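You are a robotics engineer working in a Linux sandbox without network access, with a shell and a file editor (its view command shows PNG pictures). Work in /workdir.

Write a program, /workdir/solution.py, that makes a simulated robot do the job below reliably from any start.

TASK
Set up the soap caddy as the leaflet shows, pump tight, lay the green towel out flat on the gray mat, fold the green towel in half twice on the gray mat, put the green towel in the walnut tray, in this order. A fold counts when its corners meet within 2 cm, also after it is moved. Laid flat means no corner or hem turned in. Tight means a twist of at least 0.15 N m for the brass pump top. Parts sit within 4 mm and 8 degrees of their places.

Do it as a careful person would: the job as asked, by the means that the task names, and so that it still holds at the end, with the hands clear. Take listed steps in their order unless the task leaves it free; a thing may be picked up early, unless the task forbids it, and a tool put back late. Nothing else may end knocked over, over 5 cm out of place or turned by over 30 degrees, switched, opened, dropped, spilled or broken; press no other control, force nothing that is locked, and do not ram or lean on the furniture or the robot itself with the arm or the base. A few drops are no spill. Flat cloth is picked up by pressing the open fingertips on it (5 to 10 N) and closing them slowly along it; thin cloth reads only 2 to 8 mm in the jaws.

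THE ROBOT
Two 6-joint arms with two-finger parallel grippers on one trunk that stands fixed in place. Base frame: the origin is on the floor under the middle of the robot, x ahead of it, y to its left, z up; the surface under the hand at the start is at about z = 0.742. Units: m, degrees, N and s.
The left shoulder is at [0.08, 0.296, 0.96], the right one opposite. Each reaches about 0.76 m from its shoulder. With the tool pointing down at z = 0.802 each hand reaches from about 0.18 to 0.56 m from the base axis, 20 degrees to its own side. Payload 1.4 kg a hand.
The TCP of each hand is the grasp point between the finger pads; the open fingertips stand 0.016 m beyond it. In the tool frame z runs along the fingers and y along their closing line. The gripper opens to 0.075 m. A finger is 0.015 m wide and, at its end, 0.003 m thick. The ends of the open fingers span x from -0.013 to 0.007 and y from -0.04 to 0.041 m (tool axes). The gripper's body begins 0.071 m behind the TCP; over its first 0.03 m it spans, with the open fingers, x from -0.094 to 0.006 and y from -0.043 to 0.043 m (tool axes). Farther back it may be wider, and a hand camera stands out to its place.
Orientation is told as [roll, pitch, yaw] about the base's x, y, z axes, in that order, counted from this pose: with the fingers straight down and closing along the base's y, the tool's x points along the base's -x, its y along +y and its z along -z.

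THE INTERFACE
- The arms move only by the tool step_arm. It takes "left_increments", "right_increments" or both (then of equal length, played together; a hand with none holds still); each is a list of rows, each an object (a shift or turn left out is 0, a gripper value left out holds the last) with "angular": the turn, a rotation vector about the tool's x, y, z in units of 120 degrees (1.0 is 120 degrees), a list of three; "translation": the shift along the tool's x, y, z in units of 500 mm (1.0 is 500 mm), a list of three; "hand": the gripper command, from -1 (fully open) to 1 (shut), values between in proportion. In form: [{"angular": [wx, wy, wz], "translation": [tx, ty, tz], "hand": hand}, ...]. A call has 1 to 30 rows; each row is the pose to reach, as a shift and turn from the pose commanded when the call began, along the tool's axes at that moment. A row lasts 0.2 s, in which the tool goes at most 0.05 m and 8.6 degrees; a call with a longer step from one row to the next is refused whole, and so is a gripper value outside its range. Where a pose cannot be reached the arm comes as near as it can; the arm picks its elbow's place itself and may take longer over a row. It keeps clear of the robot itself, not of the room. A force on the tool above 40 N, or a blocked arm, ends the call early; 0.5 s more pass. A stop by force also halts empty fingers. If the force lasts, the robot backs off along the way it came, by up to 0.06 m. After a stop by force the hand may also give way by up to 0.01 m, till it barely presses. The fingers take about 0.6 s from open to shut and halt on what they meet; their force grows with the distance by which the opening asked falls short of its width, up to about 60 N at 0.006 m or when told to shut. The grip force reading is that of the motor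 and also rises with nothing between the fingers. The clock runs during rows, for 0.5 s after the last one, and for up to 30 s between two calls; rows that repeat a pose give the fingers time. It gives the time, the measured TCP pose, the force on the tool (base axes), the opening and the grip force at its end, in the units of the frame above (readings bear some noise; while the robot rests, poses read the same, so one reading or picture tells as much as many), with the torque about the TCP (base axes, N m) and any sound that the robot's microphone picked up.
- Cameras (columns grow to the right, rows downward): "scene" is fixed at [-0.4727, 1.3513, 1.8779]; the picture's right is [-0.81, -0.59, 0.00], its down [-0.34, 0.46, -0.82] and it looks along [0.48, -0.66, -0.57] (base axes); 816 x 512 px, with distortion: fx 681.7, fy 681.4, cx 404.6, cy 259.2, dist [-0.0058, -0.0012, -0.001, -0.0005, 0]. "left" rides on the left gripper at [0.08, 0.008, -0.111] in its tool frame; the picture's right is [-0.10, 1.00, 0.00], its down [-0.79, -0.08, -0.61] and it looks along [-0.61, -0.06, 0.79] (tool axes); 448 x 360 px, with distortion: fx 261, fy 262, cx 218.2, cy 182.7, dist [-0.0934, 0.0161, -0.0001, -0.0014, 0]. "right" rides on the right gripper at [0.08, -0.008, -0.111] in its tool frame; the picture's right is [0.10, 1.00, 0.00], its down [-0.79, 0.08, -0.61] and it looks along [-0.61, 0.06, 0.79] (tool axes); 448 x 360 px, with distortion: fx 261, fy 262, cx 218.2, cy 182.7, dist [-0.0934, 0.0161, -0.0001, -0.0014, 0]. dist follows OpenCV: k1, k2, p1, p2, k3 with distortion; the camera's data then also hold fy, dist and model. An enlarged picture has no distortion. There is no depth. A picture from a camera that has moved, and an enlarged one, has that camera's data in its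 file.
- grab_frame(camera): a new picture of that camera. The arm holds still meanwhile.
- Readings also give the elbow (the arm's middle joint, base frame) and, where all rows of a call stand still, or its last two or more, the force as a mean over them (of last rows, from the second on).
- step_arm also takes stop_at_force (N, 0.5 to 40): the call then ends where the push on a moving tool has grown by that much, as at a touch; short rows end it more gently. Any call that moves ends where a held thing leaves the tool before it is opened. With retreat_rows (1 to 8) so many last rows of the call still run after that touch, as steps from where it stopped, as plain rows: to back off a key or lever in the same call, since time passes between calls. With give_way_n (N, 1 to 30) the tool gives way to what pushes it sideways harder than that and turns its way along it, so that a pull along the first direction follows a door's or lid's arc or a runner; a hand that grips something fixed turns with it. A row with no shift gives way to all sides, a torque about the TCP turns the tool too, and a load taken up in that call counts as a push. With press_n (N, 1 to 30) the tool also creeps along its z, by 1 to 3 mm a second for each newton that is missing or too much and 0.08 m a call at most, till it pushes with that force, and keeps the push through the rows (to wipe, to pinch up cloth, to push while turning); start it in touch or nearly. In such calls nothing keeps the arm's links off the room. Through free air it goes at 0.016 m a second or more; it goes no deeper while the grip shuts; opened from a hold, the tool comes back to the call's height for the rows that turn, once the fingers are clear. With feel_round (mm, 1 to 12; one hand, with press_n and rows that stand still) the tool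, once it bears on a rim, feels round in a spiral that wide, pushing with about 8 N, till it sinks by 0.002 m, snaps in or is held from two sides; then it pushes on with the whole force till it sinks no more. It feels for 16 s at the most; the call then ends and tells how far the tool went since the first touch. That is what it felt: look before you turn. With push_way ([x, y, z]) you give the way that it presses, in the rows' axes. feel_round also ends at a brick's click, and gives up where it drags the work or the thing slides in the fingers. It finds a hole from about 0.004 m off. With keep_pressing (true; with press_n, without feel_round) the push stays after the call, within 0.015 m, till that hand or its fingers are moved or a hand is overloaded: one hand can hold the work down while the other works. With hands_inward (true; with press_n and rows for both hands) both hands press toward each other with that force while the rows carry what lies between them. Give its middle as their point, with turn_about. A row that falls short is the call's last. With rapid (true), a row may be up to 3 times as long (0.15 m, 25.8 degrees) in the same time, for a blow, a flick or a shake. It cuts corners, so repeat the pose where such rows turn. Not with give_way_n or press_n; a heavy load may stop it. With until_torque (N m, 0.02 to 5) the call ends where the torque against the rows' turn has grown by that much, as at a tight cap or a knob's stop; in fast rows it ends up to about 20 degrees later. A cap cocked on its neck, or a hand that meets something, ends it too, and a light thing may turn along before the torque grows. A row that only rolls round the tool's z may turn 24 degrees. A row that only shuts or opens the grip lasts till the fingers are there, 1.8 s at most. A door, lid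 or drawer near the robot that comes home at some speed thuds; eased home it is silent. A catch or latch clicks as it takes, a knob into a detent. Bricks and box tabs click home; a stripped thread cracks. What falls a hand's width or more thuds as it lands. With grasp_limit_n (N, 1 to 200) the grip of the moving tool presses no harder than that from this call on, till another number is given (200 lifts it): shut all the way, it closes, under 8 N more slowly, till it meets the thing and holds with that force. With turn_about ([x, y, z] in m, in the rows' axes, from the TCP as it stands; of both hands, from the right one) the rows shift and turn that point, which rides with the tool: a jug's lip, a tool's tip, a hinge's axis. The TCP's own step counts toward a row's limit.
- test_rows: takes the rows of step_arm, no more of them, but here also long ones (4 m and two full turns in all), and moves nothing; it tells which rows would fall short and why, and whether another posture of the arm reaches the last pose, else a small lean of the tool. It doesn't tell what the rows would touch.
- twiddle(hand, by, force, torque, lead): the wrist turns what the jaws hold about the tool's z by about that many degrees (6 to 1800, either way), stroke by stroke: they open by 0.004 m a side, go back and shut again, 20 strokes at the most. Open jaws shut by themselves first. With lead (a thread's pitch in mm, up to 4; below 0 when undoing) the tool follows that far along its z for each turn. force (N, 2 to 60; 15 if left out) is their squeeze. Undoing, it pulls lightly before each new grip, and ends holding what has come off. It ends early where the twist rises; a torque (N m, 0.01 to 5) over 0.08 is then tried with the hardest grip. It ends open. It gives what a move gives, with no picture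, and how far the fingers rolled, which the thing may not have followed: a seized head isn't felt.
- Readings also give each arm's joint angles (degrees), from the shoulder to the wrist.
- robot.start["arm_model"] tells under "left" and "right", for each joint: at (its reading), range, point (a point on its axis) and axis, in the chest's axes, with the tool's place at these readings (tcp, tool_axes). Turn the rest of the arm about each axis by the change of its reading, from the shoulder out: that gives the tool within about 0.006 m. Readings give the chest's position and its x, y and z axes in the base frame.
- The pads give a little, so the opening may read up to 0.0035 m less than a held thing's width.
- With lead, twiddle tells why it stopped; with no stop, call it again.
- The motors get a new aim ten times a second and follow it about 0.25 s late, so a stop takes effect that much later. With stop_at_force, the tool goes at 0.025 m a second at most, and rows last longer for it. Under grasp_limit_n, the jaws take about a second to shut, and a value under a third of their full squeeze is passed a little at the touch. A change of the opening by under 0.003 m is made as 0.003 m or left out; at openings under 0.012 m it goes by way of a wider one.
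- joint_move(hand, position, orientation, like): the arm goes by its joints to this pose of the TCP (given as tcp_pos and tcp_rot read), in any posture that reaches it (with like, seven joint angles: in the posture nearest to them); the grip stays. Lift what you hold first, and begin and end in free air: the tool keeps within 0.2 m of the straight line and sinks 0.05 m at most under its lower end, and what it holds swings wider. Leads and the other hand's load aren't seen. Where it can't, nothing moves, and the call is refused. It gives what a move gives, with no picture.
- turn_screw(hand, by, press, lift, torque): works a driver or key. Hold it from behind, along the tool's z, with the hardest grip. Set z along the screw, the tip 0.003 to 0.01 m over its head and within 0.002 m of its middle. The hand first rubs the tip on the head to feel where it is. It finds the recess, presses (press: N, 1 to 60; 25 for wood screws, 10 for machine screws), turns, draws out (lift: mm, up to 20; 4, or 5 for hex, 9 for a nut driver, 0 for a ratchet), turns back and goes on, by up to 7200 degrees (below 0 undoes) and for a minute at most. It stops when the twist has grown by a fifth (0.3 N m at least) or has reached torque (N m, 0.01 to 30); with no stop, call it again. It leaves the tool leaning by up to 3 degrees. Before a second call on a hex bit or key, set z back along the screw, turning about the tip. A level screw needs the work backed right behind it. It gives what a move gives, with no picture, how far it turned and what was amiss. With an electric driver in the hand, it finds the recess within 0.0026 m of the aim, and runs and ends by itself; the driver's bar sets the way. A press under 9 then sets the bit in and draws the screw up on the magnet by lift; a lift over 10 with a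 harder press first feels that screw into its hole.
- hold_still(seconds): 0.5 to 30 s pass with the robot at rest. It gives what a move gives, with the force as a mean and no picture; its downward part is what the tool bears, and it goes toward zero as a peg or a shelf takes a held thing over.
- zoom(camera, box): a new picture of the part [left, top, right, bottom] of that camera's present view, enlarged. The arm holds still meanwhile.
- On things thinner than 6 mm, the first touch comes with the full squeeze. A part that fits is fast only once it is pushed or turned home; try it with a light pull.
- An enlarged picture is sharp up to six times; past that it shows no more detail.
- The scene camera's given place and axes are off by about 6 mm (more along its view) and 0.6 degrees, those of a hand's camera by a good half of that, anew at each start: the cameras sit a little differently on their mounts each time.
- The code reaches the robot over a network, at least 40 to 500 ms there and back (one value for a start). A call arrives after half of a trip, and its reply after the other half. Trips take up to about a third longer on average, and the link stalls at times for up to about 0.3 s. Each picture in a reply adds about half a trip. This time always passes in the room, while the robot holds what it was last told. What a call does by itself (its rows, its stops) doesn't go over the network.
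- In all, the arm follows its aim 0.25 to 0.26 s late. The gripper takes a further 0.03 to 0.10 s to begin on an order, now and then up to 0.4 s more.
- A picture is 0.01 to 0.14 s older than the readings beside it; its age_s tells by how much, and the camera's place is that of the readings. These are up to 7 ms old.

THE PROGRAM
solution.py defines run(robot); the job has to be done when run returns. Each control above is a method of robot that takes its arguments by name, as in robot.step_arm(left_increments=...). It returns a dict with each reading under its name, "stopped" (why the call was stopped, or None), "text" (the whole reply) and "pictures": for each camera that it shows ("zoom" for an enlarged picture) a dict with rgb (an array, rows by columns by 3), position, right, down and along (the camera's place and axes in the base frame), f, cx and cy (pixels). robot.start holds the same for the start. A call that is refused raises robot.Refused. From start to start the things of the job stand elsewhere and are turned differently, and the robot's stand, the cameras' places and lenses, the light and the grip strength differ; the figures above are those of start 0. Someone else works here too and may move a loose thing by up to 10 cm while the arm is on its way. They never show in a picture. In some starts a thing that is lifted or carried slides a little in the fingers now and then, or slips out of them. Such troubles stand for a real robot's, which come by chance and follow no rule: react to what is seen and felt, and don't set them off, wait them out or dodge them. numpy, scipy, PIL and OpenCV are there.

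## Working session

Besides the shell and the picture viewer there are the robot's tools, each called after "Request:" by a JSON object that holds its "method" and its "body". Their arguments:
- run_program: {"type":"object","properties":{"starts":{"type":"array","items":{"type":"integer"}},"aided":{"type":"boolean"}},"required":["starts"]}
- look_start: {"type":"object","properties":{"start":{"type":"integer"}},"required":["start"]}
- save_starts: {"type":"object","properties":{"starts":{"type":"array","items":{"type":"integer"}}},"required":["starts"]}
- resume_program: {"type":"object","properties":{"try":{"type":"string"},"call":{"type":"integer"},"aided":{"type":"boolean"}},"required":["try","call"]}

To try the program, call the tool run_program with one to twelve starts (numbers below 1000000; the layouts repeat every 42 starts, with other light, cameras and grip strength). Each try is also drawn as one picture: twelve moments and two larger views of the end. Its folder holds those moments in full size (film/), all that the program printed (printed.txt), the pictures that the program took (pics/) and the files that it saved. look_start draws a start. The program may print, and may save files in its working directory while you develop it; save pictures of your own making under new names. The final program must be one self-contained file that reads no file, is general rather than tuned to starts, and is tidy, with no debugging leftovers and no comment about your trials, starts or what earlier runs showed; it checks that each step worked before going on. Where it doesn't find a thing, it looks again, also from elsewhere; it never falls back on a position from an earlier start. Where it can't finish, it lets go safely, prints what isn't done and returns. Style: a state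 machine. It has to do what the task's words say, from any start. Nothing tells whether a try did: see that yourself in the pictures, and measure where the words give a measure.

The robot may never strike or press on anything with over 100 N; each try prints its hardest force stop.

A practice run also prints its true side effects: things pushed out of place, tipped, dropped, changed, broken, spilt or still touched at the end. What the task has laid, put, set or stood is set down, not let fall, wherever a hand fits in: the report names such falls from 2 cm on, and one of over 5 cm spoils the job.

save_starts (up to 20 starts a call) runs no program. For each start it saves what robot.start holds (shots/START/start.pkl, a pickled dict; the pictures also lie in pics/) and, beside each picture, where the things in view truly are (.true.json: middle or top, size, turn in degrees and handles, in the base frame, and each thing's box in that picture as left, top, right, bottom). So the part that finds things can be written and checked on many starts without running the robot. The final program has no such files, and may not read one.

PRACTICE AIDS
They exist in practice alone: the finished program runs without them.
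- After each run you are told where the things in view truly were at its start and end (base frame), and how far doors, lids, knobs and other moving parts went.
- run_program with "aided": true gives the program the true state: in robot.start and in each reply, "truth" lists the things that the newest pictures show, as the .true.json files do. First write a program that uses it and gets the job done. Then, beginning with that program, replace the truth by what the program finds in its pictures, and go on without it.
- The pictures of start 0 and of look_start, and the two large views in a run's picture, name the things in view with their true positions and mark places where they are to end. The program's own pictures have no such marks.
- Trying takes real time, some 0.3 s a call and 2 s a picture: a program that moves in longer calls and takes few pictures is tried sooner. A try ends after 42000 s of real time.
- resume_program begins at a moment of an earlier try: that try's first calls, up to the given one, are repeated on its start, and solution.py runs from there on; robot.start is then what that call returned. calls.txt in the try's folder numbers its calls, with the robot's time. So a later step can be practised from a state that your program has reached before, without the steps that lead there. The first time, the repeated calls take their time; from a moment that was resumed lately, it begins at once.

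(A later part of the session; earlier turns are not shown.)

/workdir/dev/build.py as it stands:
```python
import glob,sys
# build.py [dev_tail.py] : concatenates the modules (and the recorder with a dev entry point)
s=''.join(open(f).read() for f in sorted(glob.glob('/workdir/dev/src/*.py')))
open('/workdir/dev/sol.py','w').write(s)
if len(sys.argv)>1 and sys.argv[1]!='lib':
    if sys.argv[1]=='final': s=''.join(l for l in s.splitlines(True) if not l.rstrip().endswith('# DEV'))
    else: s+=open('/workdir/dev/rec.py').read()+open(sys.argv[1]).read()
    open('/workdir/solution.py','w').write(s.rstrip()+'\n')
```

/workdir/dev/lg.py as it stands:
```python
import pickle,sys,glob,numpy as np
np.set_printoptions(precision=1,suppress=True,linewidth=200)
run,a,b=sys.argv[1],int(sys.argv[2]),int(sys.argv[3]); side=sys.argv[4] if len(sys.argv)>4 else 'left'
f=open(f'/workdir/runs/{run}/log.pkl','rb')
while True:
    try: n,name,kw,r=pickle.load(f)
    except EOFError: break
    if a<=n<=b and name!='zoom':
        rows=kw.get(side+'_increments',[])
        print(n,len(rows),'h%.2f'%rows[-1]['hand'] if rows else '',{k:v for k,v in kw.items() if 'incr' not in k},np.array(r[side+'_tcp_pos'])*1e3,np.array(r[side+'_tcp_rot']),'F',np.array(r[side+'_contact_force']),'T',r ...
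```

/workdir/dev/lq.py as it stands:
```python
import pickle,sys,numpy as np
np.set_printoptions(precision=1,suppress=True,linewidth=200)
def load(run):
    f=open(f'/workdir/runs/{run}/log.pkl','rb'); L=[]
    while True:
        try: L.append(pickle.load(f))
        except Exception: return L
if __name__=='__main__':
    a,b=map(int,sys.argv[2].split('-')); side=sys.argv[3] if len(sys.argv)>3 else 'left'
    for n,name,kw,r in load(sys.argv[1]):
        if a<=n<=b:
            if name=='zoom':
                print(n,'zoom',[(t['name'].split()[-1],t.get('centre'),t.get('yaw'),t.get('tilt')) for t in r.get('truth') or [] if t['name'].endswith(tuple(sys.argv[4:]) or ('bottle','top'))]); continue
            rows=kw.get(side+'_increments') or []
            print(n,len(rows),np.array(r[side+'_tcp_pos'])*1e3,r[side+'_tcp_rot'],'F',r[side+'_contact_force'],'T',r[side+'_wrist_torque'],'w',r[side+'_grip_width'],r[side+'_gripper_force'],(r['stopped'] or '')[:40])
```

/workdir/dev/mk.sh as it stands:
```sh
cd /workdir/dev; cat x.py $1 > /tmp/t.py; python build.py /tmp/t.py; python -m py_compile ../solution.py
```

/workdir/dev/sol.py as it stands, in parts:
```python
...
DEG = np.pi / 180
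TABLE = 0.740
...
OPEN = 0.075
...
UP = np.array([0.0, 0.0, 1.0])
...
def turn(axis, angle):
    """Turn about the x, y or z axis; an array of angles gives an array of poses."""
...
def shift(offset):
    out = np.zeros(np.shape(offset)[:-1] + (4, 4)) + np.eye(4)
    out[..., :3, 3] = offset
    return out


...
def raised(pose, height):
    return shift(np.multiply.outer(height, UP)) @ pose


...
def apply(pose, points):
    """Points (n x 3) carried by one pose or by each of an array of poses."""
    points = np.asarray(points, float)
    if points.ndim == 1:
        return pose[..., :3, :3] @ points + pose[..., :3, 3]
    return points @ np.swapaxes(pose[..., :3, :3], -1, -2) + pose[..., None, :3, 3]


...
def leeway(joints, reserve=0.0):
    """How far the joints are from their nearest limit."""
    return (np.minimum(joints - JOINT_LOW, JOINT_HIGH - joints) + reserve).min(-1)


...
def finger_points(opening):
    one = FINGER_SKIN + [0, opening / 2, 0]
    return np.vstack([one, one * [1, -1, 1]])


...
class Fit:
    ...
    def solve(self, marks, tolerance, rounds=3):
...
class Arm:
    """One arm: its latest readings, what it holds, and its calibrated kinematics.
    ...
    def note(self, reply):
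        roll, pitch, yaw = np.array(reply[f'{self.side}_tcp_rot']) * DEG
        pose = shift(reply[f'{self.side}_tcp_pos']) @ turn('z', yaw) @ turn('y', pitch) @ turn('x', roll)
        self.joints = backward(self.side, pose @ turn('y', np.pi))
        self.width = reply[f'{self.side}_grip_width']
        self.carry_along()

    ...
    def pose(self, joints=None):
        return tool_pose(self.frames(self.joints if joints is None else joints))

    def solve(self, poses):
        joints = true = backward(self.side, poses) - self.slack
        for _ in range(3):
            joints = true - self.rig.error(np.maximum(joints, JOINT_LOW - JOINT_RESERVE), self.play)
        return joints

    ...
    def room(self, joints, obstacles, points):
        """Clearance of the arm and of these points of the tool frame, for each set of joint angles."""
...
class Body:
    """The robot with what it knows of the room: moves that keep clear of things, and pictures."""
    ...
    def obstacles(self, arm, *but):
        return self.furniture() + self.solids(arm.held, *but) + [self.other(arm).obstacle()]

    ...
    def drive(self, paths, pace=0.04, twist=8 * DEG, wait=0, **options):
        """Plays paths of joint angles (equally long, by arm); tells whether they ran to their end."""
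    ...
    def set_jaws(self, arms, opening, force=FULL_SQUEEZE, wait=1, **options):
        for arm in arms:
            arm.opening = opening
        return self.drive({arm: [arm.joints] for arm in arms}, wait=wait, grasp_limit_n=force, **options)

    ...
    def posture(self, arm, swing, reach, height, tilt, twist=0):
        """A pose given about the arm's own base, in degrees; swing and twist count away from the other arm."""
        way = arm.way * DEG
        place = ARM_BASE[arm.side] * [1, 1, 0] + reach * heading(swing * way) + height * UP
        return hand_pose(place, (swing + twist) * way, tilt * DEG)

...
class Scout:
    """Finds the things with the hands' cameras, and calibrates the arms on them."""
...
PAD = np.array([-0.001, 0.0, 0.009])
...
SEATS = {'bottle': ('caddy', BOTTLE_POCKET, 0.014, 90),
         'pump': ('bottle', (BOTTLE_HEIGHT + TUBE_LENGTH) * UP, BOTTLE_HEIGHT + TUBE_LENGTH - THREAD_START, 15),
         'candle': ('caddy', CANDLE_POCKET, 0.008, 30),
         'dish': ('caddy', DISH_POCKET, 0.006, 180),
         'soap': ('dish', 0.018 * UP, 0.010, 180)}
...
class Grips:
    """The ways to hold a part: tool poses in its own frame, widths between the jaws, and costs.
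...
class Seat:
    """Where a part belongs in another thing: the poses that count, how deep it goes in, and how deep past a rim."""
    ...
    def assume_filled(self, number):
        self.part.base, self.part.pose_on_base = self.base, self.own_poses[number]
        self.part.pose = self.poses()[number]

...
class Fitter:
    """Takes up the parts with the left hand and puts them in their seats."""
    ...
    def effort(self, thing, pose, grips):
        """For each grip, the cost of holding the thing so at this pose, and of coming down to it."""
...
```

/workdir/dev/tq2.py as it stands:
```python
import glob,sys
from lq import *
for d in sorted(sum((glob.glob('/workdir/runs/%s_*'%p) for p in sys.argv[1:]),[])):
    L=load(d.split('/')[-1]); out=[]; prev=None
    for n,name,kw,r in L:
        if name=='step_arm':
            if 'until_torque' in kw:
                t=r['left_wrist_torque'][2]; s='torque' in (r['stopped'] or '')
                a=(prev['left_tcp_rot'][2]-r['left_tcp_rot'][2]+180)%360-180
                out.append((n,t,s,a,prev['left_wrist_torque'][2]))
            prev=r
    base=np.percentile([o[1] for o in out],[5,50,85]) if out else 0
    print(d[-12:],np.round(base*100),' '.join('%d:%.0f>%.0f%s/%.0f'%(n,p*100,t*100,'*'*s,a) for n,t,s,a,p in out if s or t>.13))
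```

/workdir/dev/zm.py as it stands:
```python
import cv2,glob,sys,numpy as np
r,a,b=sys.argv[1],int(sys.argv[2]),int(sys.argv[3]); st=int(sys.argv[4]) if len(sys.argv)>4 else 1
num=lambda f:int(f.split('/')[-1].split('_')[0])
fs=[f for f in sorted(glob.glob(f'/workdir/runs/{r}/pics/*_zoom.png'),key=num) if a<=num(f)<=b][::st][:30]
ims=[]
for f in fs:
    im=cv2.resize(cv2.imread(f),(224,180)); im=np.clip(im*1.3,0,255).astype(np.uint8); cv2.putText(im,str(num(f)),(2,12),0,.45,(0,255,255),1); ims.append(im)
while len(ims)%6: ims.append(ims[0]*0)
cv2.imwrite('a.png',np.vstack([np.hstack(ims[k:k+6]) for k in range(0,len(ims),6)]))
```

View /workdir/dev/a.png

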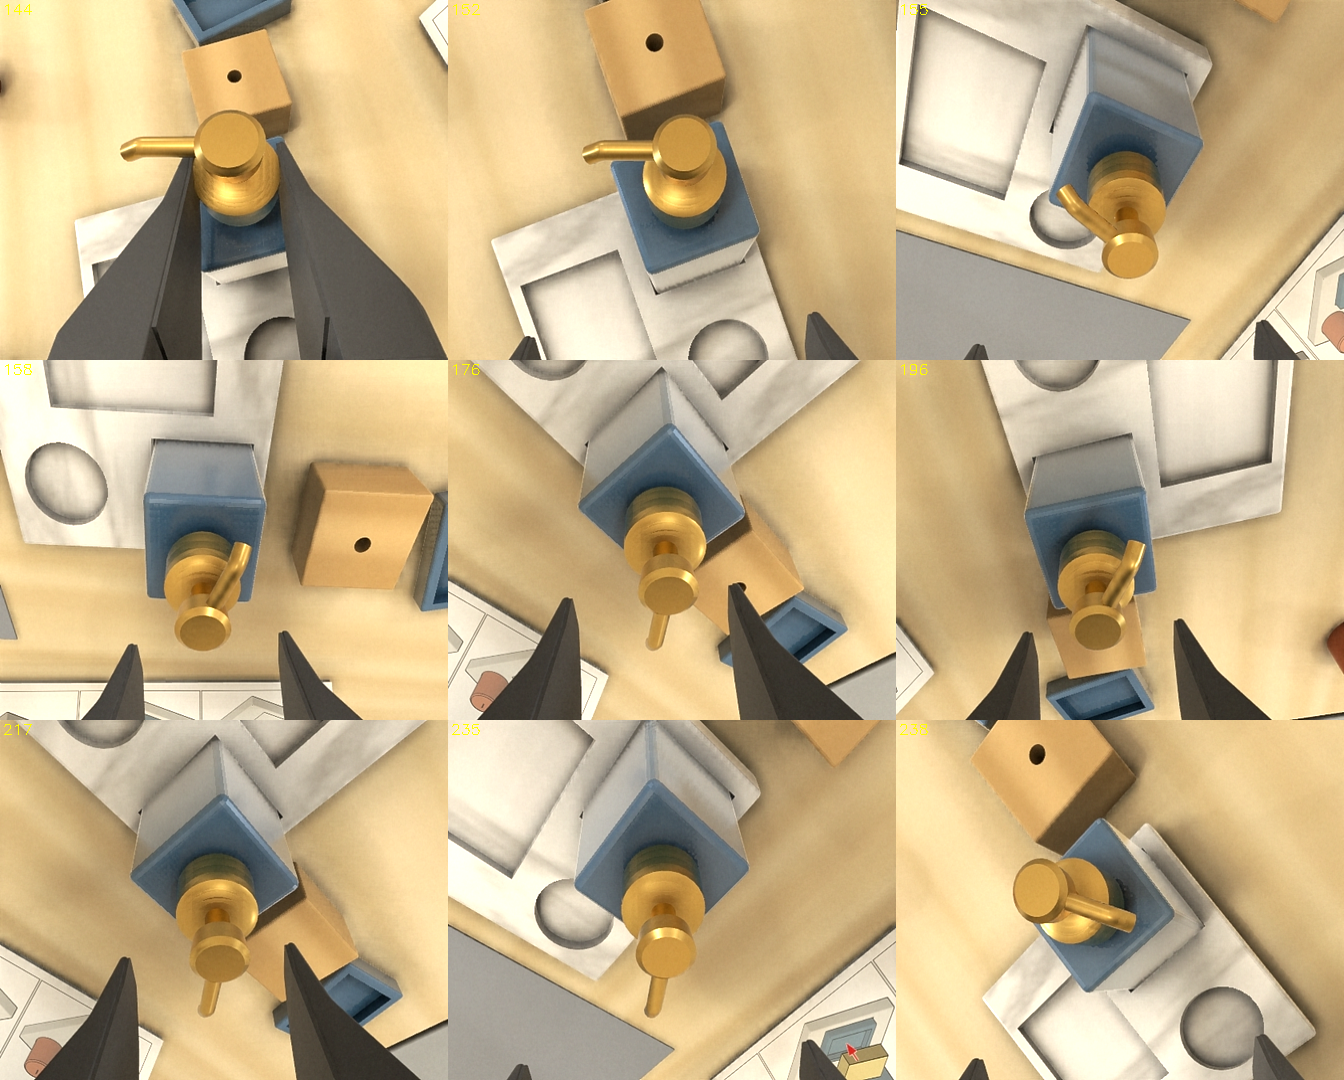

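```bash
cd /workdir/dev; cat > t_p41.py <<'E'
def main(rec):
    now=rec.start
    sh=lambda r:print('EXC',r['left_tcp_pos'],r['left_tcp_rot'],'F',r['left_contact_force'],'T',r['left_wrist_torque'],r['left_grip_width'],r['stopped'],r['left_joint angles'] if 'left_joint angles' in r else '')
    sh(now); print('EXC',now['text'][:390].replace('\n',' | '))
    rec.start=pickle.load(open('/workdir/shots/0/start.pkl','rb')); b=Body(rec); arm=b.left
    for a in (b.left,b.right): a.note(now)
    arm.opening=0.0; b.reply=now
    for k in range(8):
        p=apply(arm.pose(),PAD)
        poses=np.array([shift(p-a/360*0.003*UP)@turn('z',-a*DEG)@shift(-p)@arm.pose() for a in (3,6)])
        b.drive({arm:arm.solve(poses)},twist=6*DEG,until_torque=0.25); sh(b.reply)
    b.set_jaws([arm],OPEN); sh(b.reply)
E
sh mk.sh t_p41.py; python tq2.py 066 077
```

```text
066_start296 [ 7. 12. 13.] 193:8>16/27 227:12>16/24 241:5>14/21 243:12>14/25 259:11>27/24 260:27>41/6
066_start297 [ 6. 10. 11.] 199:12>14/23 221:10>22/23 222:22>19/6 231:5>-4*/13
066_start300 [ 8. 11. 13.] 209:11>16/24 243:9>20/27 254:-5>35/20
066_start302 [ 7. 11. 13.] 164:0>14/20 165:14>16/21 197:13>14/21 212:11>33/24
066_start303 [ 5.  8. 11.] 250:3>19/27 251:19>32/15
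066_start304 [ 7. 10. 13.] 170:1>15/20 173:7>14/27 195:9>14/24 206:9>15/27 221:13>36/20
066_start305 [ 8. 11. 14.] 167:12>14/24 182:9>14/27 184:13>17/21 196:2>14/21 197:14>14/22 198:14>15/21 232:13>35/20
066_start306 [ 7. 10. 12.] 207:9>16/28 228:9>14/27 271:-2>19/21 272:19>31/15
066_start309 [ 7. 10. 12.] 222:9>15/27 253:13>19/21 254:19>31/14
066_start310 [ 6.  9. 12.] 291:7>14/27 321:13>16/22 322:16>36/17
066_start312 [ 7. 11. 13.] 184:12>17/25 199:9>14/27 231:1>14/20 268:-2>15/21 269:15>21/20 270:21>36/15
066_start313 [ 8. 11. 12.] 158:11>14/24 234:9>26/26 235:26>34/11
077_start328 [ 8. 11. 13.] 256:9>14/27 276:9>14/26 324:6>26/27 325:26>40/10
077_start329 [ 6. 10. 12.] 217:3>14/20 236:10>26/23 237:26>34/10
077_start330 [ 6. 10. 13.] 218:9>14/27 262:12>14/24 289:-2>24/20 290:24>37/11
077_start332 [ 7. 11. 14.] 156:8>14/27 158:9>14/27 178:8>14/4 191:11>15/24 193:12>15/24 207:4>14/20 209:2>14/28 213:12>14/24 227:8>15/28 228:15>19/21 229:19>17/16 230:17>33/18
077_start333 [ 7. 11. 13.] 214:12>14/24 243:10>31/24
077_start339 [ 6.  9. 11.] 192:7>20/24 201:-6>-2*/13
077_start355 [ 7. 10. 12.] 248:10>34/23
077_start357 [ 6. 10. 20.] 161:-3>14/21 213:5>21/27 214:21>17/15 215:17>20/18 216:20>19/15 217:19>14/16 218:14>20/21 219:20>17/15 220:17>20/18 229:10>21/24 230:21>28/16 231:28>37/6
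077_start358 [ 6. 10. 12.] 229:12>14/24 244:8>32/26
077_start361 [ 6. 10. 14.] 143:2>14/20 148:10>14/3 166:10>15/6 195:10>14/24 196:14>16/20 197:16>15/18 224:8>30/27
077_start366 [ 6. 10. 12.] 236:8>14/27 288:9>17/27 289:17>33/18
077_start368 [ 6. 10. 12.] 193:13>14/21 247:13>31/20
```

Request:
{"method": "resume_program", "body": {"try": "078_start41", "call": 198, "aided": true}}

```text
start 41: the program ran to its end; ended at 296 s after 9 calls; force stops 0; side effects: none; picture: runs/079_start41/film.png
truly, at the start (base frame, m): square soap bottle middle [0.379, 0.39, 0.785], turned -97.0 degrees; votive candle middle [0.36, 0.506, 0.765], turned -40.0 degrees; soap dish middle [0.565, 0.517, 0.749], turned -167.0 degrees; guest soap middle [0.371, 0.276, 0.751], turned 118.0 degrees; brass pump top middle [0.457, 0.52, 0.755], turned -48.0 degrees; green towel middle [0.661, -0.367, 0.76], its own corners [[0.688, -0.281, 0.743], [0.607, -0.356, 0.743], [0.604, -0.403, 0.79], [0.766, -0.302, 0.743]], 32% lying open; gray mat top [0.505, 0.005, 0.742], turned -90.0 degrees; walnut tray top [0.436, -0.376, 0.746], turned -87.0 degrees; pump stand middle [0.549, 0.433, 0.76], turned -90.0 degrees; marble soap caddy middle [0.5, 0.31, 0.751], turned -90.0 degrees; walnut tray middle [0.436, -0.376, 0.751], turned -87.0 degrees
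truly, at the end (base frame, m): square soap bottle middle [0.533, 0.344, 0.793], turned -91.0 degrees; votive candle middle [0.36, 0.506, 0.765], turned -40.0 degrees; soap dish middle [0.565, 0.517, 0.749], turned -167.0 degrees; guest soap middle [0.371, 0.276, 0.751], turned 118.0 degrees; brass pump top middle [0.531, 0.335, 0.833], turned -101.0 degrees; green towel middle [0.661, -0.367, 0.76], its own corners [[0.688, -0.281, 0.743], [0.607, -0.356, 0.743], [0.604, -0.403, 0.79], [0.766, -0.302, 0.743]], 32% lying open; gray mat top [0.505, 0.005, 0.742], turned -90.0 degrees; walnut tray top [0.436, -0.376, 0.746], turned -87.0 degrees; marble soap caddy middle [0.5, 0.31, 0.751], turned -90.0 degrees; pump stand middle [0.549, 0.433, 0.76], turned -90.0 degrees; soap caddy leaflet middle [0.798, 0.258, 0.873], turned -87.0 degrees; walnut tray middle [0.436, -0.376, 0.751], turned -87.0 degrees
EXC [0.5315, 0.3461, 0.8454] [1.4, -9.9, -36.6] F [3.1, 0.1, 0.3] T [0.16, 0.04, 0.23] 0.0286 None [-4.0, 50.0, 0.0, 62.9, 58.7, 84.6, -40.1]
EXC clock: 286.7 | left_tcp_pos: [0.5315, 0.3461, 0.8454] | left_tcp_rot: [1.4, -9.9, -36.6] | left_contact_force: [3.1, 0.1, 0.3] | left_wrist_torque: [0.16, 0.04, 0.23] | left_grip_width: 0.0286 | left_gripper_force: 34.8 | left_joint angles: [-4.0, 50.0, 0.0, 62.9, 58.7, 84.6, -40.1] | left_elbow: [0.282, 0.316, 1.1301] | right_tcp_pos: [0.3207, -0.2862, 0.9897] | right_tcp_rot: [-0.2, -9.8, 3.
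EXC [0.5314, 0.3458, 0.8458] [1.6, -9.6, -42.9] F [7.4, 0.5, -0.6] T [0.18, 0.01, 0.31] 0.0286 None [-3.8, 49.8, 0.0, 63.1, 59.3, 84.1, -46.2]
EXC [0.5309, 0.3466, 0.8462] [2.1, -9.6, -49.5] F [11.9, 1.8, 0.5] T [0.05, 0.15, 0.28] 0.0286 None [-3.7, 49.0, 0.0, 64.4, 59.1, 83.5, -52.6]
EXC [0.531, 0.3469, 0.8459] [2.2, -9.4, -55.1] F [4.2, 0.2, -0.4] T [0.18, 0.02, 0.28] 0.0286 None [-3.6, 48.9, 0.0, 64.7, 59.6, 83.1, -58.1]
EXC [0.5311, 0.3475, 0.8457] [2.1, -9.2, -61.2] F [3.2, 0.4, -0.5] T [0.25, 0.04, 0.28] 0.0286 None [-3.6, 48.8, 0.0, 64.8, 60.5, 82.6, -64.2]
EXC [0.5314, 0.3483, 0.8459] [2.2, -9.0, -67.7] F [0.7, 1.1, -1.0] T [0.2, 0.02, 0.26] 0.0286 None [-3.6, 48.7, 0.0, 65.1, 61.2, 82.2, -70.8]
EXC [0.5322, 0.349, 0.8463] [2.3, -8.8, -73.5] F [7.6, 0.4, 0.6] T [0.16, -0.02, 0.24] 0.0286 None [-3.6, 48.5, 0.0, 65.3, 61.9, 81.9, -76.7]
EXC [0.5318, 0.3503, 0.8459] [2.2, -8.6, -79.3] F [-2.9, -1.1, -2.8] T [0.19, -0.02, 0.26] 0.0286 None [-3.8, 48.4, 0.0, 65.6, 62.7, 81.7, -82.7]
EXC [0.5325, 0.3512, 0.846] [2.3, -8.5, -85.3] F [3.9, -0.6, -1.1] T [0.19, -0.03, 0.19] 0.0286 None [-3.9, 48.3, 0.0, 65.6, 63.6, 81.5, -88.8]
EXC [0.5335, 0.3465, 0.8463] [2.6, -10.2, -87.2] F [1.4, -0.8, -0.9] T [0.08, -0.03, 0.07] 0.0749 None [-3.9, 48.0, 0.0, 66.0, 63.5, 79.8, -90.6]
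```

```bash
cd /workdir/dev; cat > t_p41.py <<'E'
def main(rec):
    now=rec.start
    def sh(r): print('EXC',(np.array(r['left_tcp_pos'])*1e3),r['left_tcp_rot'],'F',r['left_contact_force'],'T',r['left_wrist_torque'],r['stopped'] and r['stopped'][:20],r['left_joint angles'])
    rec.start=pickle.load(open('/workdir/shots/0/start.pkl','rb')); b=Body(rec); arm=b.left
    for a in (b.left,b.right): a.note(now)
    arm.opening=0.0; b.reply=now
    def go(angles,**k):
        p=apply(arm.pose(),PAD)
        poses=np.array([shift(p-max(a,0)/360*0.003*UP)@turn('z',-a*DEG)@shift(-p)@arm.pose() for a in angles])
        return b.drive({arm:arm.solve(poses)},twist=6*DEG,**k)
    b.set_jaws([arm],.04); sh(b.reply); b.set_jaws([arm],0,38); sh(b.reply)
    for k in range(3): go((3,6,9,12),until_torque=.25); sh(b.reply)
    for s in range(2):
        b.set_jaws([arm],OPEN); sh(b.reply)
        go(-np.arange(3,151,3)); sh(b.reply); b.set_jaws([arm],0,38); sh(b.reply)
        for k in range(7):
            ok=go(np.arange(3,22,3),until_torque=.25); sh(b.reply)
            if not ok or b.reply['left_wrist_torque'][2]>.4: break
    b.set_jaws([arm],OPEN); sh(b.reply)
E
sh mk.sh t_p41.py; python lg.py 077_start357 192 234 | cut -c1-150
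```

```text
192 1 h-0.23 {} [533.7 341.5 856.8] [-0.4 -7.8 82.6] F [4.4 0.1 1.5] T [-0.04, 0.05, 0.04] 0.0458 
193 1 h-0.23 {} [529.1 339.5 847.7] [ 0.4 -7.3 82.4] F [5.3 1.2 0.4] T [0.04, 0.07, 0.05] 0.0458 
194 1 h-0.23 {} [529.6 339.8 849.4] [ 0.3 -7.4 82.2] F [ 3.8  0.3 -0.8] T [0.01, 0.03, 0.05] 0.0458 
195 2 h1.00 {'grasp_limit_n': 38} [530.5 339.9 849.5] [ 0.2 -7.3 82.1] F [-6.  -0.5 -0.2] T [0.02, 0.02, 0.01] 0.029 
196 4 h1.00 {'until_torque': 0.25} [530.6 340.7 849.1] [ 0.1 -7.6 61.6] F [-13.9  -1.5  -0.3] T [-0.04, 0.0, 0.1] 0.029 
197 5 h1.00 {'until_torque': 0.25} [530.9 342.2 848.6] [-0.1 -7.9 37.4] F [-11.2  -1.2   0.4] T [0.07, 0.09, 0.09] 0.029 
198 5 h1.00 {'until_torque': 0.25} [531.9 343.3 848.4] [-0.1 -8.2 10.4] F [-8.7 -1.4  0.1] T [0.07, 0.17, 0.1] 0.029 
199 5 h1.00 {'until_torque': 0.25} [533.  344.1 848.2] [  0.2  -8.5 -13.7] F [-0.4  0.3  0.4] T [0.03, -0.04, 0.09] 0.029 
200 5 h1.00 {'until_torque': 0.25} [534.6 344.3 847.9] [  0.6  -9.  -40.7] F [-1.2 -0.2  1.4] T [0.14, -0.02, 0.13] 0.029 
201 4 h1.00 {'until_torque': 0.25} [535.8 343.5 848. ] [  0.7  -9.  -61.5] F [12.4  1.7  2.2] T [0.12, 0.01, 0.05] 0.029 
202 5 h1.00 {'until_torque': 0.25} [536.9 342.2 847.4] [  1.2  -8.6 -88.6] F [6.7 0.8 1.4] T [0.0, -0.05, 0.08] 0.029 
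203 4 h1.00 {'until_torque': 0.25} [536.9 341.4 847.2] [   1.2   -8.2 -113.3] F [-1.5  0.9  1.2] T [-0.02, -0.09, 0.07] 0.029 
204 2 h-1.00 {'grasp_limit_n': 200} [535.7 341.6 844.9] [   1.1   -8.2 -113.3] F [ 6.4 -0.3  0.1] T [0.02, 0.02, 0.05] 0.0746 
205 4 h-1.00 {} [537.5 342.2 893.7] [   0.8   -8.3 -113.5] F [-0.1  0.4 -1.7] T [0.03, -0.02, 0.03] 0.0746 
206 21 h-0.23 {} [532.  337.3 899.4] [-0.8 -7.3 52.2] F [8.1 1.1 2.1] T [-0.05, 0.07, -0.07] 0.0456 
208 1 h-0.23 {} [531.3 344.7 897.8] [-0.2 -8.  52.7] F [5.3 0.8 1. ] T [-0.01, 0.04, -0.01] 0.0456 
209 5 h-0.23 {} [532.9 346.4 854.2] [-0.6 -8.2 53.1] F [6.3 0.4 3. ] T [0.04, 0.09, -0.05] 0.0456 
210 1 h-0.23 {} [530.5 343.7 848. ] [-0.2 -7.6 52.7] F [-2.   0.5  0.9] T [0.06, 0.02, 0.06] 0.0456 
211 2 h1.00 {'grasp_limit_n': 38} [531.1 342.7 843.8] [-0.3 -7.4 52.6] F [1.7 0.6 1.7] T [0.01, 0.03, -0.04] 0.0286 
212 4 h1.00 {'until_torque': 0.25} [531.2 344.2 844. ] [-0.6 -7.9 32.4] F [-1.6 -0.7  0.4] T [0.0, 0.07, 0.05] 0.0286 
213 5 h1.00 {'until_torque': 0.25} [532.2 344.8 843.5] [-0.4 -8.5  5.1] F [-1.8 -0.9  1.4] T [0.09, 0.12, 0.21] 0.0286 
214 3 h1.00 {'until_torque': 0.25} [532.4 344.4 843.5] [  0.1  -8.4 -10.3] F [0.8 0.  0.4] T [0.01, -0.02, 0.17] 0.0286 
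215 4 h1.00 {'until_torque': 0.25} [533.3 345.1 843.6] [  0.2  -8.6 -28.4] F [ 3.6 -0.1 -0.2] T [0.11, -0.07, 0.2] 0.0286 
216 3 h1.00 {'until_torque': 0.25} [533.8 344.9 844. ] [  0.5  -8.7 -43.4] F [8.5 0.  1.6] T [0.06, 0.0, 0.19] 0.0286 
217 3 h1.00 {'until_torque': 0.25} [534.6 345.4 843.8] [  0.6  -8.8 -59. ] F [2.4 0.5 1. ] T [0.11, -0.01, 0.14] 0.0286 
218 4 h1.00 {'until_torque': 0.25} [535.4 344.4 843.6] [  1.   -8.5 -79.6] F [-1.2 -0.4  0.9] T [0.12, 0.03, 0.2] 0.0286 
219 3 h1.00 {'until_torque': 0.25} [536.5 344.4 843.8] [  1.   -8.3 -94.5] F [ 8.  -0.2  1.3] T [0.02, -0.04, 0.17] 0.0286 
220 3 h1.00 {'until_torque': 0.25} [536.  344.6 843.3] [   1.3   -7.8 -112.5] F [-1.2 -0.7  0.1] T [-0.03, -0.16, 0.2] 0.0286 
221 2 h-1.00 {'grasp_limit_n': 200} [533.7 344.7 843.5] [   1.    -8.2 -113.2] F [-3.3 -0.7 -0.2] T [0.03, -0.01, 0.07] 0.0749 
222 4 h-1.00 {} [535.5 344.5 889.6] [   0.6   -8.4 -113.3] F [-4.8 -1.  -1.9] T [0.01, -0.05, 0.04] 0.0749 
223 26 h-0.23 {} [528.5 340.8 898. ] [ 0.  -6.9 79.1] F [-8.7 -1.9 -1.8] T [-0.05, -0.03, -0.06] 0.0458 
225 1 h-0.23 {} [534.2 343.1 899.9] [-0.6 -7.7 80.1] F [-14.   -2.2  -3. ] T [-0.05, -0.04, -0.07] 0.0458 
226 5 h-0.23 {} [530.8 343.  847.4] [ 0.1 -7.4 79.9] F [ 1.4 -0.8  1.9] T [-0.02, 0.05, 0.04] 0.0458 
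227 2 h1.00 {'grasp_limit_n': 38} [530.4 343.2 845. ] [ 0.2 -7.5 79.9] F [ 2.3 -0.7  1.9] T [-0.01, 0.1, 0.02] 0.029 
228 4 h1.00 {'until_torque': 0.25} [531.3 342.1 845.3] [ 0.  -7.4 58.7] F [-3.9 -0.6 -0.3] T [0.06, 0.07, 0.1] 0.029 
229 5 h1.00 {'until_torque': 0.25} [531.5 343.1 845. ] [-0.2 -7.9 35.2] F [-1.  -0.2  0.4] T [0.02, 0.12, 0.21] 0.029 
230 3 h1.00 {'until_torque': 0.25} [534.1 344.3 844.7] [-0.4 -8.5 19.7] F [-9.9 -1.5 -0.5] T [0.1, 0.03, 0.28] 0.0286 
231 2 h1.00 {'until_torque': 0.25} [534.1 344.  844.8] [-0.3 -8.6 14.2] F [-1.1 -0.4  0.8] T [0.07, -0.03, 0.37] 0.0286 
232 2 h-1.00 {'grasp_limit_n': 200} [534.7 345.9 844. ] [ 0.  -8.8 12.3] F [-0.5  0.6  1.9] T [0.02, 0.03, 0.03] 0.075 
233 5 h-1.00 {} [537.3 343.9 898.7] [-0.1 -9.2 11.9] F [-0.4  0.8 -0.2] T [0.01, -0.03, 0.03] 0.075 
234 5 h-1.00 {} [517.2 385.9 908. ] [-20.2   4.4  41.3] F [-10.3  -4.4  -1.1] T [0.11, -0.01, -0.06] 0.075 
```

Request:
{"method": "resume_program", "body": {"try": "078_start41", "call": 198, "aided": true}}

```text
start 41: the program ran to its end; ended at 339 s after 26 calls; force stops 0; side effects: soap pump is still touched; picture: runs/080_start41/film.png
truly, at the start (base frame, m): square soap bottle middle [0.379, 0.39, 0.785], turned -97.0 degrees; votive candle middle [0.36, 0.506, 0.765], turned -40.0 degrees; soap dish middle [0.565, 0.517, 0.749], turned -167.0 degrees; guest soap middle [0.371, 0.276, 0.751], turned 118.0 degrees; brass pump top middle [0.457, 0.52, 0.755], turned -48.0 degrees; green towel middle [0.661, -0.367, 0.76], its own corners [[0.688, -0.281, 0.743], [0.607, -0.356, 0.743], [0.604, -0.403, 0.79], [0.766, -0.302, 0.743]], 32% lying open; gray mat top [0.505, 0.005, 0.742], turned -90.0 degrees; walnut tray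 top [0.436, -0.376, 0.746], turned -87.0 degrees; pump stand middle [0.549, 0.433, 0.76], turned -90.0 degrees; marble soap caddy middle [0.5, 0.31, 0.751], turned -90.0 degrees; walnut tray middle [0.436, -0.376, 0.751], turned -87.0 degrees
truly, at the end (base frame, m): square soap bottle middle [0.528, 0.338, 0.798], turned -89.0 degrees; votive candle middle [0.36, 0.506, 0.765], turned -40.0 degrees; soap dish middle [0.565, 0.517, 0.749], turned -167.0 degrees; guest soap middle [0.371, 0.276, 0.751], turned 118.0 degrees; brass pump top middle [0.516, 0.338, 0.837], turned 144.0 degrees; green towel middle [0.661, -0.367, 0.76], its own corners [[0.688, -0.281, 0.743], [0.607, -0.356, 0.743], [0.604, -0.403, 0.79], [0.766, -0.302, 0.743]], 32% lying open; gray mat top [0.505, 0.005, 0.742], turned -90.0 degrees; walnut tray top [0.436, -0.376, 0.746], turned -87.0 degrees; pump stand middle [0.549, 0.433, 0.76], turned -90.0 degrees; marble soap caddy middle [0.5, 0.31, 0.751], turned -90.0 degrees; soap caddy leaflet middle [0.798, 0.258, 0.873], turned -87.0 degrees; walnut tray middle [0.436, -0.376, 0.751], turned -87.0 degrees
 100.0, 68.4]
EXC [537.1 339.6 850.7] [1.3, -10.5, 74.8] F [-4.9, -0.6, 0.2] T [0.01, 0.0, -0.05] None [-6.0, 53.5, 0.0, 55.1, 68.8, 100.2, 68.7]
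EXC [534.1 338.  851. ] [1.1, -10.3, 53.9] F [8.2, 0.7, 4.2] T [0.07, 0.09, 0.12] None [-5.5, 52.2, 0.0, 57.4, 64.4, 98.4, 48.1]
EXC [532.1 339.6 851.3] [1.3, -9.8, 33.1] F [9.5, 0.5, 2.6] T [0.11, 0.05, 0.1] None [-5.2, 51.9, 0.0, 58.1, 62.0, 95.7, 27.6]
EXC [530.7 341.5 850.9] [1.6, -9.5, 12.1] F [7.0, 0.7, 2.8] T [0.16, 0.07, 0.13] None [-4.7, 51.4, 0.0, 59.0, 60.4, 92.8, 7.3]
EXC [529.6 344.5 850.9] [1.8, -9.4, -8.9] F [-4.3, -0.8, 0.1] T [0.18, -0.07, 0.1] None [-4.4, 50.6, 0.0, 60.6, 59.2, 89.6, -13.1]
EXC [529.8 347.1 850.8] [2.1, -9.4, -29.3] F [7.6, 2.0, 3.5] T [0.01, -0.05, 0.09] None [-4.0, 49.5, 0.0, 62.5, 58.9, 86.6, -32.9]
EXC [531.6 349.5 851. ] [2.3, -9.0, -50.5] F [9.8, 2.4, 1.7] T [0.01, 0.08, 0.11] None [-3.8, 49.2, 0.0, 63.1, 60.6, 84.0, -53.7]
EXC [533.  351.1 851.1] [2.8, -8.6, -71.6] F [10.5, 1.3, 0.9] T [0.09, 0.0, 0.08] None [-3.8, 48.2, 0.0, 64.8, 62.1, 82.4, -74.8]
EXC [532.8 345.5 847.6] [2.5, -10.0, -72.3] F [-0.3, -0.1, 0.0] T [0.05, -0.02, 0.04] None [-3.6, 48.1, 0.0, 65.6, 61.4, 80.9, -75.3]
EXC [539.4 346.7 849.9] [1.8, -11.2, 77.3] F [0.2, 0.4, 1.3] T [0.04, -0.05, -0.11] None [-6.6, 54.8, 0.0, 52.7, 70.4, 101.2, 70.7]
EXC [541.4 352.4 849.9] [1.8, -12.3, 78.5] F [7.2, 1.8, 2.1] T [-0.03, 0.1, -0.03] None [-6.9, 55.2, 0.0, 52.0, 70.6, 102.3, 71.6]
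EXC [543.5 350.9 851.1] [0.5, -12.7, 58.1] F [13.9, 2.1, 1.1] T [0.05, 0.14, 0.1] None [-6.5, 52.9, 0.0, 56.1, 63.5, 100.3, 51.0]
EXC [544.7 350.  850.9] [0.3, -13.0, 36.7] F [-0.1, 1.8, 0.4] T [0.03, 0.15, 0.08] None [-6.1, 51.8, 0.0, 58.3, 58.8, 96.9, 30.0]
EXC [548.5 347.7 851.8] [-0.7, -13.8, 16.1] F [8.3, 2.4, -0.3] T [0.05, 0.06, 0.09] None [-5.9, 51.2, 0.0, 59.4, 55.8, 91.8, 9.9]
EXC [546.8 345.9 853.2] [-1.3, -13.3, -5.3] F [3.8, 0.9, 0.2] T [0.06, -0.11, 0.1] None [-5.7, 51.6, 0.0, 58.2, 57.3, 86.2, -10.8]
EXC [542.9 346.6 851.2] [-1.6, -12.2, -26.4] F [2.3, 1.6, 0.0] T [0.11, 0.02, 0.08] None [-5.5, 52.9, 0.0, 56.2, 61.3, 82.2, -31.4]
EXC [543.4 347.1 851.1] [-1.7, -12.3, -47.1] F [3.9, 1.5, 1.3] T [0.03, -0.02, 0.15] None [-5.2, 54.3, 0.0, 53.5, 65.9, 79.2, -51.9]
EXC [545.2 347.7 851. ] [-1.5, -12.5, -68.4] F [0.9, 1.5, -0.5] T [0.0, -0.04, 0.07] None [-5.0, 56.0, 0.0, 50.3, 71.6, 77.6, -73.3]
EXC [571.5 356.5 858.9] [5.1, -13.1, -70.7] F [4.4, 3.5, 3.2] T [-0.22, 0.12, -0.01] None [-5.3, 55.9, 0.0, 49.0, 66.9, 78.6, -74.6]
```

```bash
cd /workdir/dev; head -12 ../runs/080_start41/printed.txt | cut -c1-120; cat > tw2.py <<'E'
import pickle,sys,glob,re,numpy as np
from sol import *
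np.set_printoptions(precision=1,suppress=True,linewidth=200)
A=[]
for b in sys.argv[1:]:
  for d in sorted(glob.glob(f'/workdir/runs/{b}_*')):
    f=open(d+'/log.pkl','rb'); L=[]
    while True:
        try: L.append(pickle.load(f))
        except EOFError: break
    L=[l for l in L if l[1]=='step_arm']
    n=re.findall(r'== tighten the pump call (\d+)',open(d+'/out.txt').read())[0]
    cp=pickle.load(open(d+f'/cp_{n}.pkl','rb')); e=cp['arms']['left']
    arm=Arm('left',pickle.load(open('/workdir/shots/0/start.pkl','rb'))); arm.rig.values=e['values']
    def h(r):
        arm.note(r); return (apply(arm.pose(),finger_points(.03))[:,2].min()-.824)*1e3
    k=0; out=[]
    while k<len(L):
        if 'until_torque' in L[k][2]:
            j=k
            while 'until_torque' in L[j][2]: j+=1
            T=[l[3]['left_wrist_torque'][2] for l in L[k:j]]; H=[h(l[3]) for l in L[k:j]]
            out.append('%.0f>%.0f>%.0f:%d'%(h(L[k-2][3]),h(L[k-1][3]),H[-1],np.median(T)*100)+'/%.1f'%(L[k][3]['left_grip_width']*1e3))
            k=j
        k+=1
    print(d[-3:],'  '.join(out))
E
python tw2.py 066 077
```

```text
EXC [532.5 346.9 846.1] [1.8, -9.9, -38.3] F [4.5, 1.3, 0.1] T [0.06, 0.09, 0.09] None [-4.0, 49.9, 0.0, 62.9, 58.7, 84.
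EXC [532.8 344.8 845.7] [1.7, -10.2, -38.7] F [2.7, -0.5, -0.1] T [0.08, 0.0, 0.05] None [-3.8, 49.8, 0.0, 63.1, 58.4, 8
EXC [532.4 344.9 845.9] [2.0, -10.1, -50.6] F [1.8, 0.4, -2.8] T [0.12, -0.11, 0.18] None [-3.6, 49.1, 0.0, 64.3, 59.0, 
EXC [532.8 345.  846.1] [2.1, -9.9, -62.1] F [9.0, 1.8, 0.1] T [0.1, 0.02, 0.2] None [-3.5, 49.0, 0.0, 64.5, 60.5, 81.9,
EXC [532.9 347.4 846. ] [1.9, -9.6, -73.7] F [3.1, 0.8, -1.0] T [0.2, -0.09, 0.21] None [-3.7, 49.0, 0.0, 64.5, 62.6, 81
EXC [533.3 345.  846. ] [1.9, -10.2, -75.0] F [3.6, 0.3, 0.9] T [0.04, 0.01, 0.04] None [-3.7, 48.9, 0.0, 64.5, 62.7, 80
EXC [539.5 338.2 850.3] [0.7, -10.5, 74.5] F [-6.3, -2.0, -0.7] T [-0.05, -0.06, -0.07] None [-5.9, 53.4, 0.0, 55.4, 68.
EXC [537.1 339.6 850.7] [1.3, -10.5, 74.8] F [-4.9, -0.6, 0.2] T [0.01, 0.0, -0.05] None [-6.0, 53.5, 0.0, 55.1, 68.8, 1
EXC [534.1 338.  851. ] [1.1, -10.3, 53.9] F [8.2, 0.7, 4.2] T [0.07, 0.09, 0.12] None [-5.5, 52.2, 0.0, 57.4, 64.4, 98.
EXC [532.1 339.6 851.3] [1.3, -9.8, 33.1] F [9.5, 0.5, 2.6] T [0.11, 0.05, 0.1] None [-5.2, 51.9, 0.0, 58.1, 62.0, 95.7,
EXC [530.7 341.5 850.9] [1.6, -9.5, 12.1] F [7.0, 0.7, 2.8] T [0.16, 0.07, 0.13] None [-4.7, 51.4, 0.0, 59.0, 60.4, 92.8
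EXC [529.6 344.5 850.9] [1.8, -9.4, -8.9] F [-4.3, -0.8, 0.1] T [0.18, -0.07, 0.1] None [-4.4, 50.6, 0.0, 60.6, 59.2, 89
296 14>12>12:10/28.7  14>14>11:12/29.0  11>12>10:10/28.7  11>11>8:12/29.0  9>7>6:12/28.7  8>9>6:27/29.0
297 14>15>13:9/28.8  13>13>11:9/28.8  12>10>9:9/29.0  12>12>9:9/28.8  10>13>7:11/29.0  7>6>6:-4/28.8
300 15>15>13:12/28.8  14>16>12:11/29.0  10>10>8:10/28.8  10>8>7:9/29.0  9>9>7:11/28.8  9>10>9:35/29.0
302 14>14>13:10/28.8  15>14>12:11/29.0  12>12>10:12/28.8  11>8>9:8/29.0  8>9>7:11/28.8  7>6>6:22/29.0
303 15>14>13:9/28.8  14>13>11:9/28.8  13>11>9:8/28.8  10>10>8:8/28.8  9>9>7:8/28.8  7>7>6:19/28.8
304 14>12>11:10/28.8  11>11>9:9/29.0  11>10>9:11/28.8  8>7>7:9/29.2  7>8>6:10/28.8  6>4>5:24/29.2
305 13>10>10:10/28.9  10>10>9:12/29.2  11>10>9:11/28.9  9>6>7:12/28.9  6>8>5:10/28.9  7>4>4:13/28.9
306 13>12>11:10/28.9  14>13>11:12/28.9  11>10>9:9/28.9  10>9>7:10/28.9  8>7>6:10/28.6  7>9>8:25/28.9
309 11>11>11:9/28.9  12>12>10:10/29.3  13>14>12:11/28.7  7>7>8:10/29.3  8>8>6:9/28.7  8>8>8:19/29.1
310 14>14>13:11/29.0  12>12>11:7/28.8  13>14>10:9/29.0  9>9>8:9/28.8  8>7>6:9/29.0  7>7>6:16/28.8
312 16>14>13:10/28.9  12>12>10:12/28.9  12>13>10:9/28.9  10>11>9:10/28.5  9>8>6:10/28.9  8>10>8:21/28.5
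313 13>12>12:10/28.8  15>16>12:11/29.0  11>11>9:11/28.8  10>8>7:9/29.0  8>6>5:11/28.8  6>5>6:26/29.0
328 14>14>13:10/29.0  12>12>10:10/28.8  11>11>10:12/29.0  11>11>10:11/28.6  9>9>7:10/29.0  7>7>6:26/28.7
329 14>14>13:10/29.0  14>11>9:11/28.8  12>11>9:9/29.0  10>6>5:8/28.8  9>9>7:11/29.0  7>8>7:18/28.8
330 16>16>15:9/28.6  14>12>10:10/29.0  12>10>8:10/28.8  9>10>8:10/29.0  8>6>4:9/28.8  7>7>7:30/29.0
332 13>12>11:10/28.8  12>10>9:10/29.1  10>9>8:12/28.8  10>10>8:10/29.1  7>2>2:17/28.8
333 15>12>11:9/28.8  12>13>11:12/29.0  11>9>8:10/28.7  11>11>9:10/29.0  8>6>5:11/28.7  7>7>5:20/29.0
339 14>14>13:8/28.9  13>12>10:9/28.7  11>10>8:8/29.1  11>9>8:10/28.7  8>8>6:10/29.1  6>5>5:-2/28.7
355 15>15>14:9/28.7  14>12>10:10/29.1  11>9>8:11/28.7  10>10>8:11/29.1  8>7>6:8/28.7  7>6>6:22/29.1
357 13>12>10:9/28.6  12>12>11:9/29.0  14>15>13:10/28.6  8>9>7:9/29.0  7>3>3:19/28.6  7>4>4:24/29.0
358 12>13>12:10/28.9  13>13>11:9/28.9  10>7>5:9/28.9  10>8>7:9/28.9  8>7>6:9/29.3  7>5>4:20/28.9
361 14>12>12:10/28.7  13>11>9:11/29.2  10>11>10:9/28.6  9>10>8:12/29.0  6>6>4:11/28.7  8>5>5:19/29.0
366 12>12>10:10/28.9  12>9>8:8/28.9  8>6>4:9/28.7  8>8>7:10/29.0  9>10>8:11/28.6
368 15>14>13:9/28.8  14>11>10:10/28.8  10>10>8:9/28.6  9>9>7:9/29.0  7>7>6:11/28.6
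```

```bash
cd /workdir/dev
cat > r1.py <<'E'
import pickle,numpy as np
from sol import *
np.set_printoptions(precision=1,suppress=True,linewidth=200)
def world(cx,cy,upto='soap'):
    b=Body(SimpleNamespace(start=pickle.load(open('/workdir/shots/0/start.pkl','rb')))); T=b.things; b.unseen={}
    b.right.joints=b.right.solve(b.posture(b.right,-3,.26,.99,10))
    T['caddy'].pose=shift([cx,cy,TABLE]); T['mat'].pose=shift([cx+.005,cy-.305,TABLE]); T['stand'].pose=shift([cx+.049,cy+.123,TABLE])
    for n in SEATS:
        if n==upto: break
        Seat(T,n).assume_filled(0)
    return b,T,Fitter(b,Scout(b))
if __name__=='__main__':
    b,T,F=world(.35,.26); T['pump'].pose=T['bottle'].pose@shift(.078*UP)@turn('z',169*DEG)
    s=T['soap']; s.pose=shift([.207,.3,TABLE])@turn('z',83*DEG); g=Grips(s); arm=b.left
    e=F.effort(s,s.pose,g); print('finite',np.isfinite(e).sum(),e.min())
    tools=s.pose@g.poses; some=np.nonzero((tools[:,2,2]<-.15))[0]
    J=np.stack([arm.solve(raised(tools[some],h)) for h in (0,.025,.06)],1); lw=leeway(J)/DEG
    ob=b.obstacles(arm,s)
    for i,k in enumerate(some):
        if lw[i].min()>-8:
            r=arm.room(J[i],ob,finger_points(g.widths[k]+.008))*1e3
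            if r.min()>-15:
                each=[arm.room(J[i],[o],finger_points(g.widths[k]+.008)).min() for o in ob]
                print(g.widths[k],'z',tools[k,:3,2]*10,'h%.0f'%(tools[k,2,3]*1e3-740),'J',J[i,0]/DEG,'lee',lw[i],'room',r,'self %.0f'%(arm.room(J[i],[],finger_points(.04)).min()*1e3),np.argmin(each))
E
python r1.py; python zm.py 078_start415 0 60 1
```

```text
finite 0 inf
0.04 z [-2.1  0.3 -9.8] h27 J [ -2.4  19.8 142.7  29.5  -0.9   4.5] lee [ 7.3  8.6 11.4] room [-7.2  2.4  2.4] self 19 13
0.04 z [-2.1  0.3 -9.8] h29 J [ -2.4  19.3 142.6  30.1  -0.9   4.5] lee [ 7.4  8.7 11.6] room [-5.2  2.4  2.4] self 18 13
0.04 z [-2.1  0.3 -9.8] h31 J [ -2.4  18.8 142.5  30.6  -0.9   4.5] lee [ 7.5  8.8 11.8] room [-3.3  2.4  2.4] self 16 13
0.04 z [-1.   0.1 -9.9] h27 J [ -2.1  13.9 148.3  23.8  -0.5   4.9] lee [1.7 3.3 6.7] room [-12. -12. -12.] self 21 3
0.04 z [-1.   0.1 -9.9] h29 J [ -2.1  13.4 148.2  24.4  -0.5   4.9] lee [1.8 3.5 6.9] room [-12. -12. -12.] self 19 3
0.04 z [-1.   0.1 -9.9] h31 J [ -2.1  12.8 148.1  25.   -0.5   4.9] lee [1.9 3.6 7.1] room [-12. -12. -12.] self 18 3
0.06 z [-0.9 -7.4 -6.7] h25 J [ 43.5  46.2 132.2  42.2  28.2 -28.9] lee [17.8 16.7 16. ] room [-14.5 -10.   -7.3] self 28 0
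0.06 z [-0.9 -7.4 -6.7] h27 J [ 43.5  45.7 132.3  42.6  28.2 -28.9] lee [17.7 16.6 16. ] room [-12.5 -10.   -7.3] self 28 0
0.06 z [-0.9 -7.4 -6.7] h29 J [ 43.5  45.2 132.4  42.9  28.2 -28.9] lee [17.6 16.5 16. ] room [-10.5 -10.   -7.3] self 28 0
0.06 z [-0.8 -6.6 -7.4] h25 J [ 41.9  40.1 136.8  37.3  26.1 -33. ] lee [13.2 12.6 12.7] room [-10.7 -10.7  -7.5] self 28 1
0.06 z [-0.8 -6.6 -7.4] h27 J [ 41.9  39.6 136.8  37.7  26.1 -33. ] lee [13.2 12.5 12.7] room [-10.7 -10.7  -6.5] self 28 1
0.06 z [-0.8 -6.6 -7.4] h29 J [ 41.9  39.1 136.9  38.2  26.1 -33. ] lee [13.1 12.5 12.8] room [-10.7 -10.7  -6.5] self 28 1
0.06 z [-0.7 -5.8 -8.1] h26 J [ 39.9  34.  141.2  32.8  23.7 -37.2] lee [8.8 8.6 9.5] room [-11.4 -11.4  -6.7] self 28 1
0.06 z [-0.7 -5.8 -8.1] h28 J [ 39.9  33.5 141.2  33.3  23.7 -37.2] lee [8.8 8.6 9.6] room [-11.4 -10.6  -6.5] self 28 1
0.06 z [-0.7 -5.8 -8.1] h30 J [ 39.9  32.9 141.2  33.8  23.7 -37.2] lee [8.8 8.7 9.7] room [-11.4 -10.6  -5.5] self 28 1
0.06 z [-0.6 -5.  -8.7] h26 J [ 37.4  27.9 145.4  28.7  20.9 -41.5] lee [4.6 4.9 6.5] room [-12.2 -11.2  -5.8] self 28 1
0.06 z [-0.6 -5.  -8.7] h28 J [ 37.4  27.4 145.4  29.2  20.9 -41.5] lee [4.6 5.  6.6] room [-12.2 -11.2  -5.6] self 28 1
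0.06 z [-0.6 -5.  -8.7] h30 J [ 37.4  26.8 145.4  29.8  20.9 -41.5] lee [4.6 5.  6.7] room [-12.2 -11.2  -4.4] self 28 1
0.06 z [-0.5 -4.  -9.1] h27 J [ 34.4  22.  149.3  25.1  17.8 -46. ] lee [0.7 1.4 3.7] room [-13.  -11.9  -4.6] self 28 1
0.06 z [-0.5 -4.  -9.1] h29 J [ 34.4  21.4 149.3  25.7  17.8 -46. ] lee [0.7 1.5 3.9] room [-13.  -11.2  -2.6] self 28 1
0.06 z [-0.5 -4.  -9.1] h31 J [ 34.4  20.9 149.2  26.3  17.8 -46. ] lee [0.8 1.6 4. ] room [-13.  -10.5  -1.6] self 28 1
0.06 z [-0.4 -3.1 -9.5] h27 J [ 30.8  16.3 152.9  22.1  14.1 -50.8] lee [-2.9 -1.7  1.2] room [-13.8 -11.2  -1.6] self 28 1
0.06 z [-0.4 -3.1 -9.5] h29 J [ 30.8  15.7 152.8  22.7  14.1 -50.8] lee [-2.8 -1.6  1.4] room [-13.8 -11.2  -1.6] self 28 1
0.06 z [-0.4 -3.1 -9.5] h31 J [ 30.8  15.1 152.8  23.4  14.1 -50.8] lee [-2.8 -1.4  1.6] room [-13.8 -10.4  -1.6] self 28 1
0.06 z [-0.3 -2.1 -9.8] h27 J [ 26.5  10.9 156.1  19.7  10.  -56. ] lee [-6.1 -4.5 -1. ] room [-14.7 -10.9  -2. ] self 28 1
0.06 z [-0.3 -2.1 -9.8] h29 J [ 26.5  10.3 156.   20.4  10.  -56. ] lee [-6.  -4.3 -0.7] room [-14.7 -10.5  -2. ] self 28 1
0.06 z [-0.3 -2.1 -9.8] h31 J [ 26.5   9.6 155.9  21.1  10.  -56. ] lee [-5.9 -4.2 -0.5] room [-14.7 -10.5  -2. ] self 28 1
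0.06 z [-0.6 -5.  -8.7] h29 J [ 18.1   6.  156.4  31.4  26.9 118.4] lee [-6.4 -4.4 -1.4] room [-14.8 -10.7  -1.3] self 28 1
```

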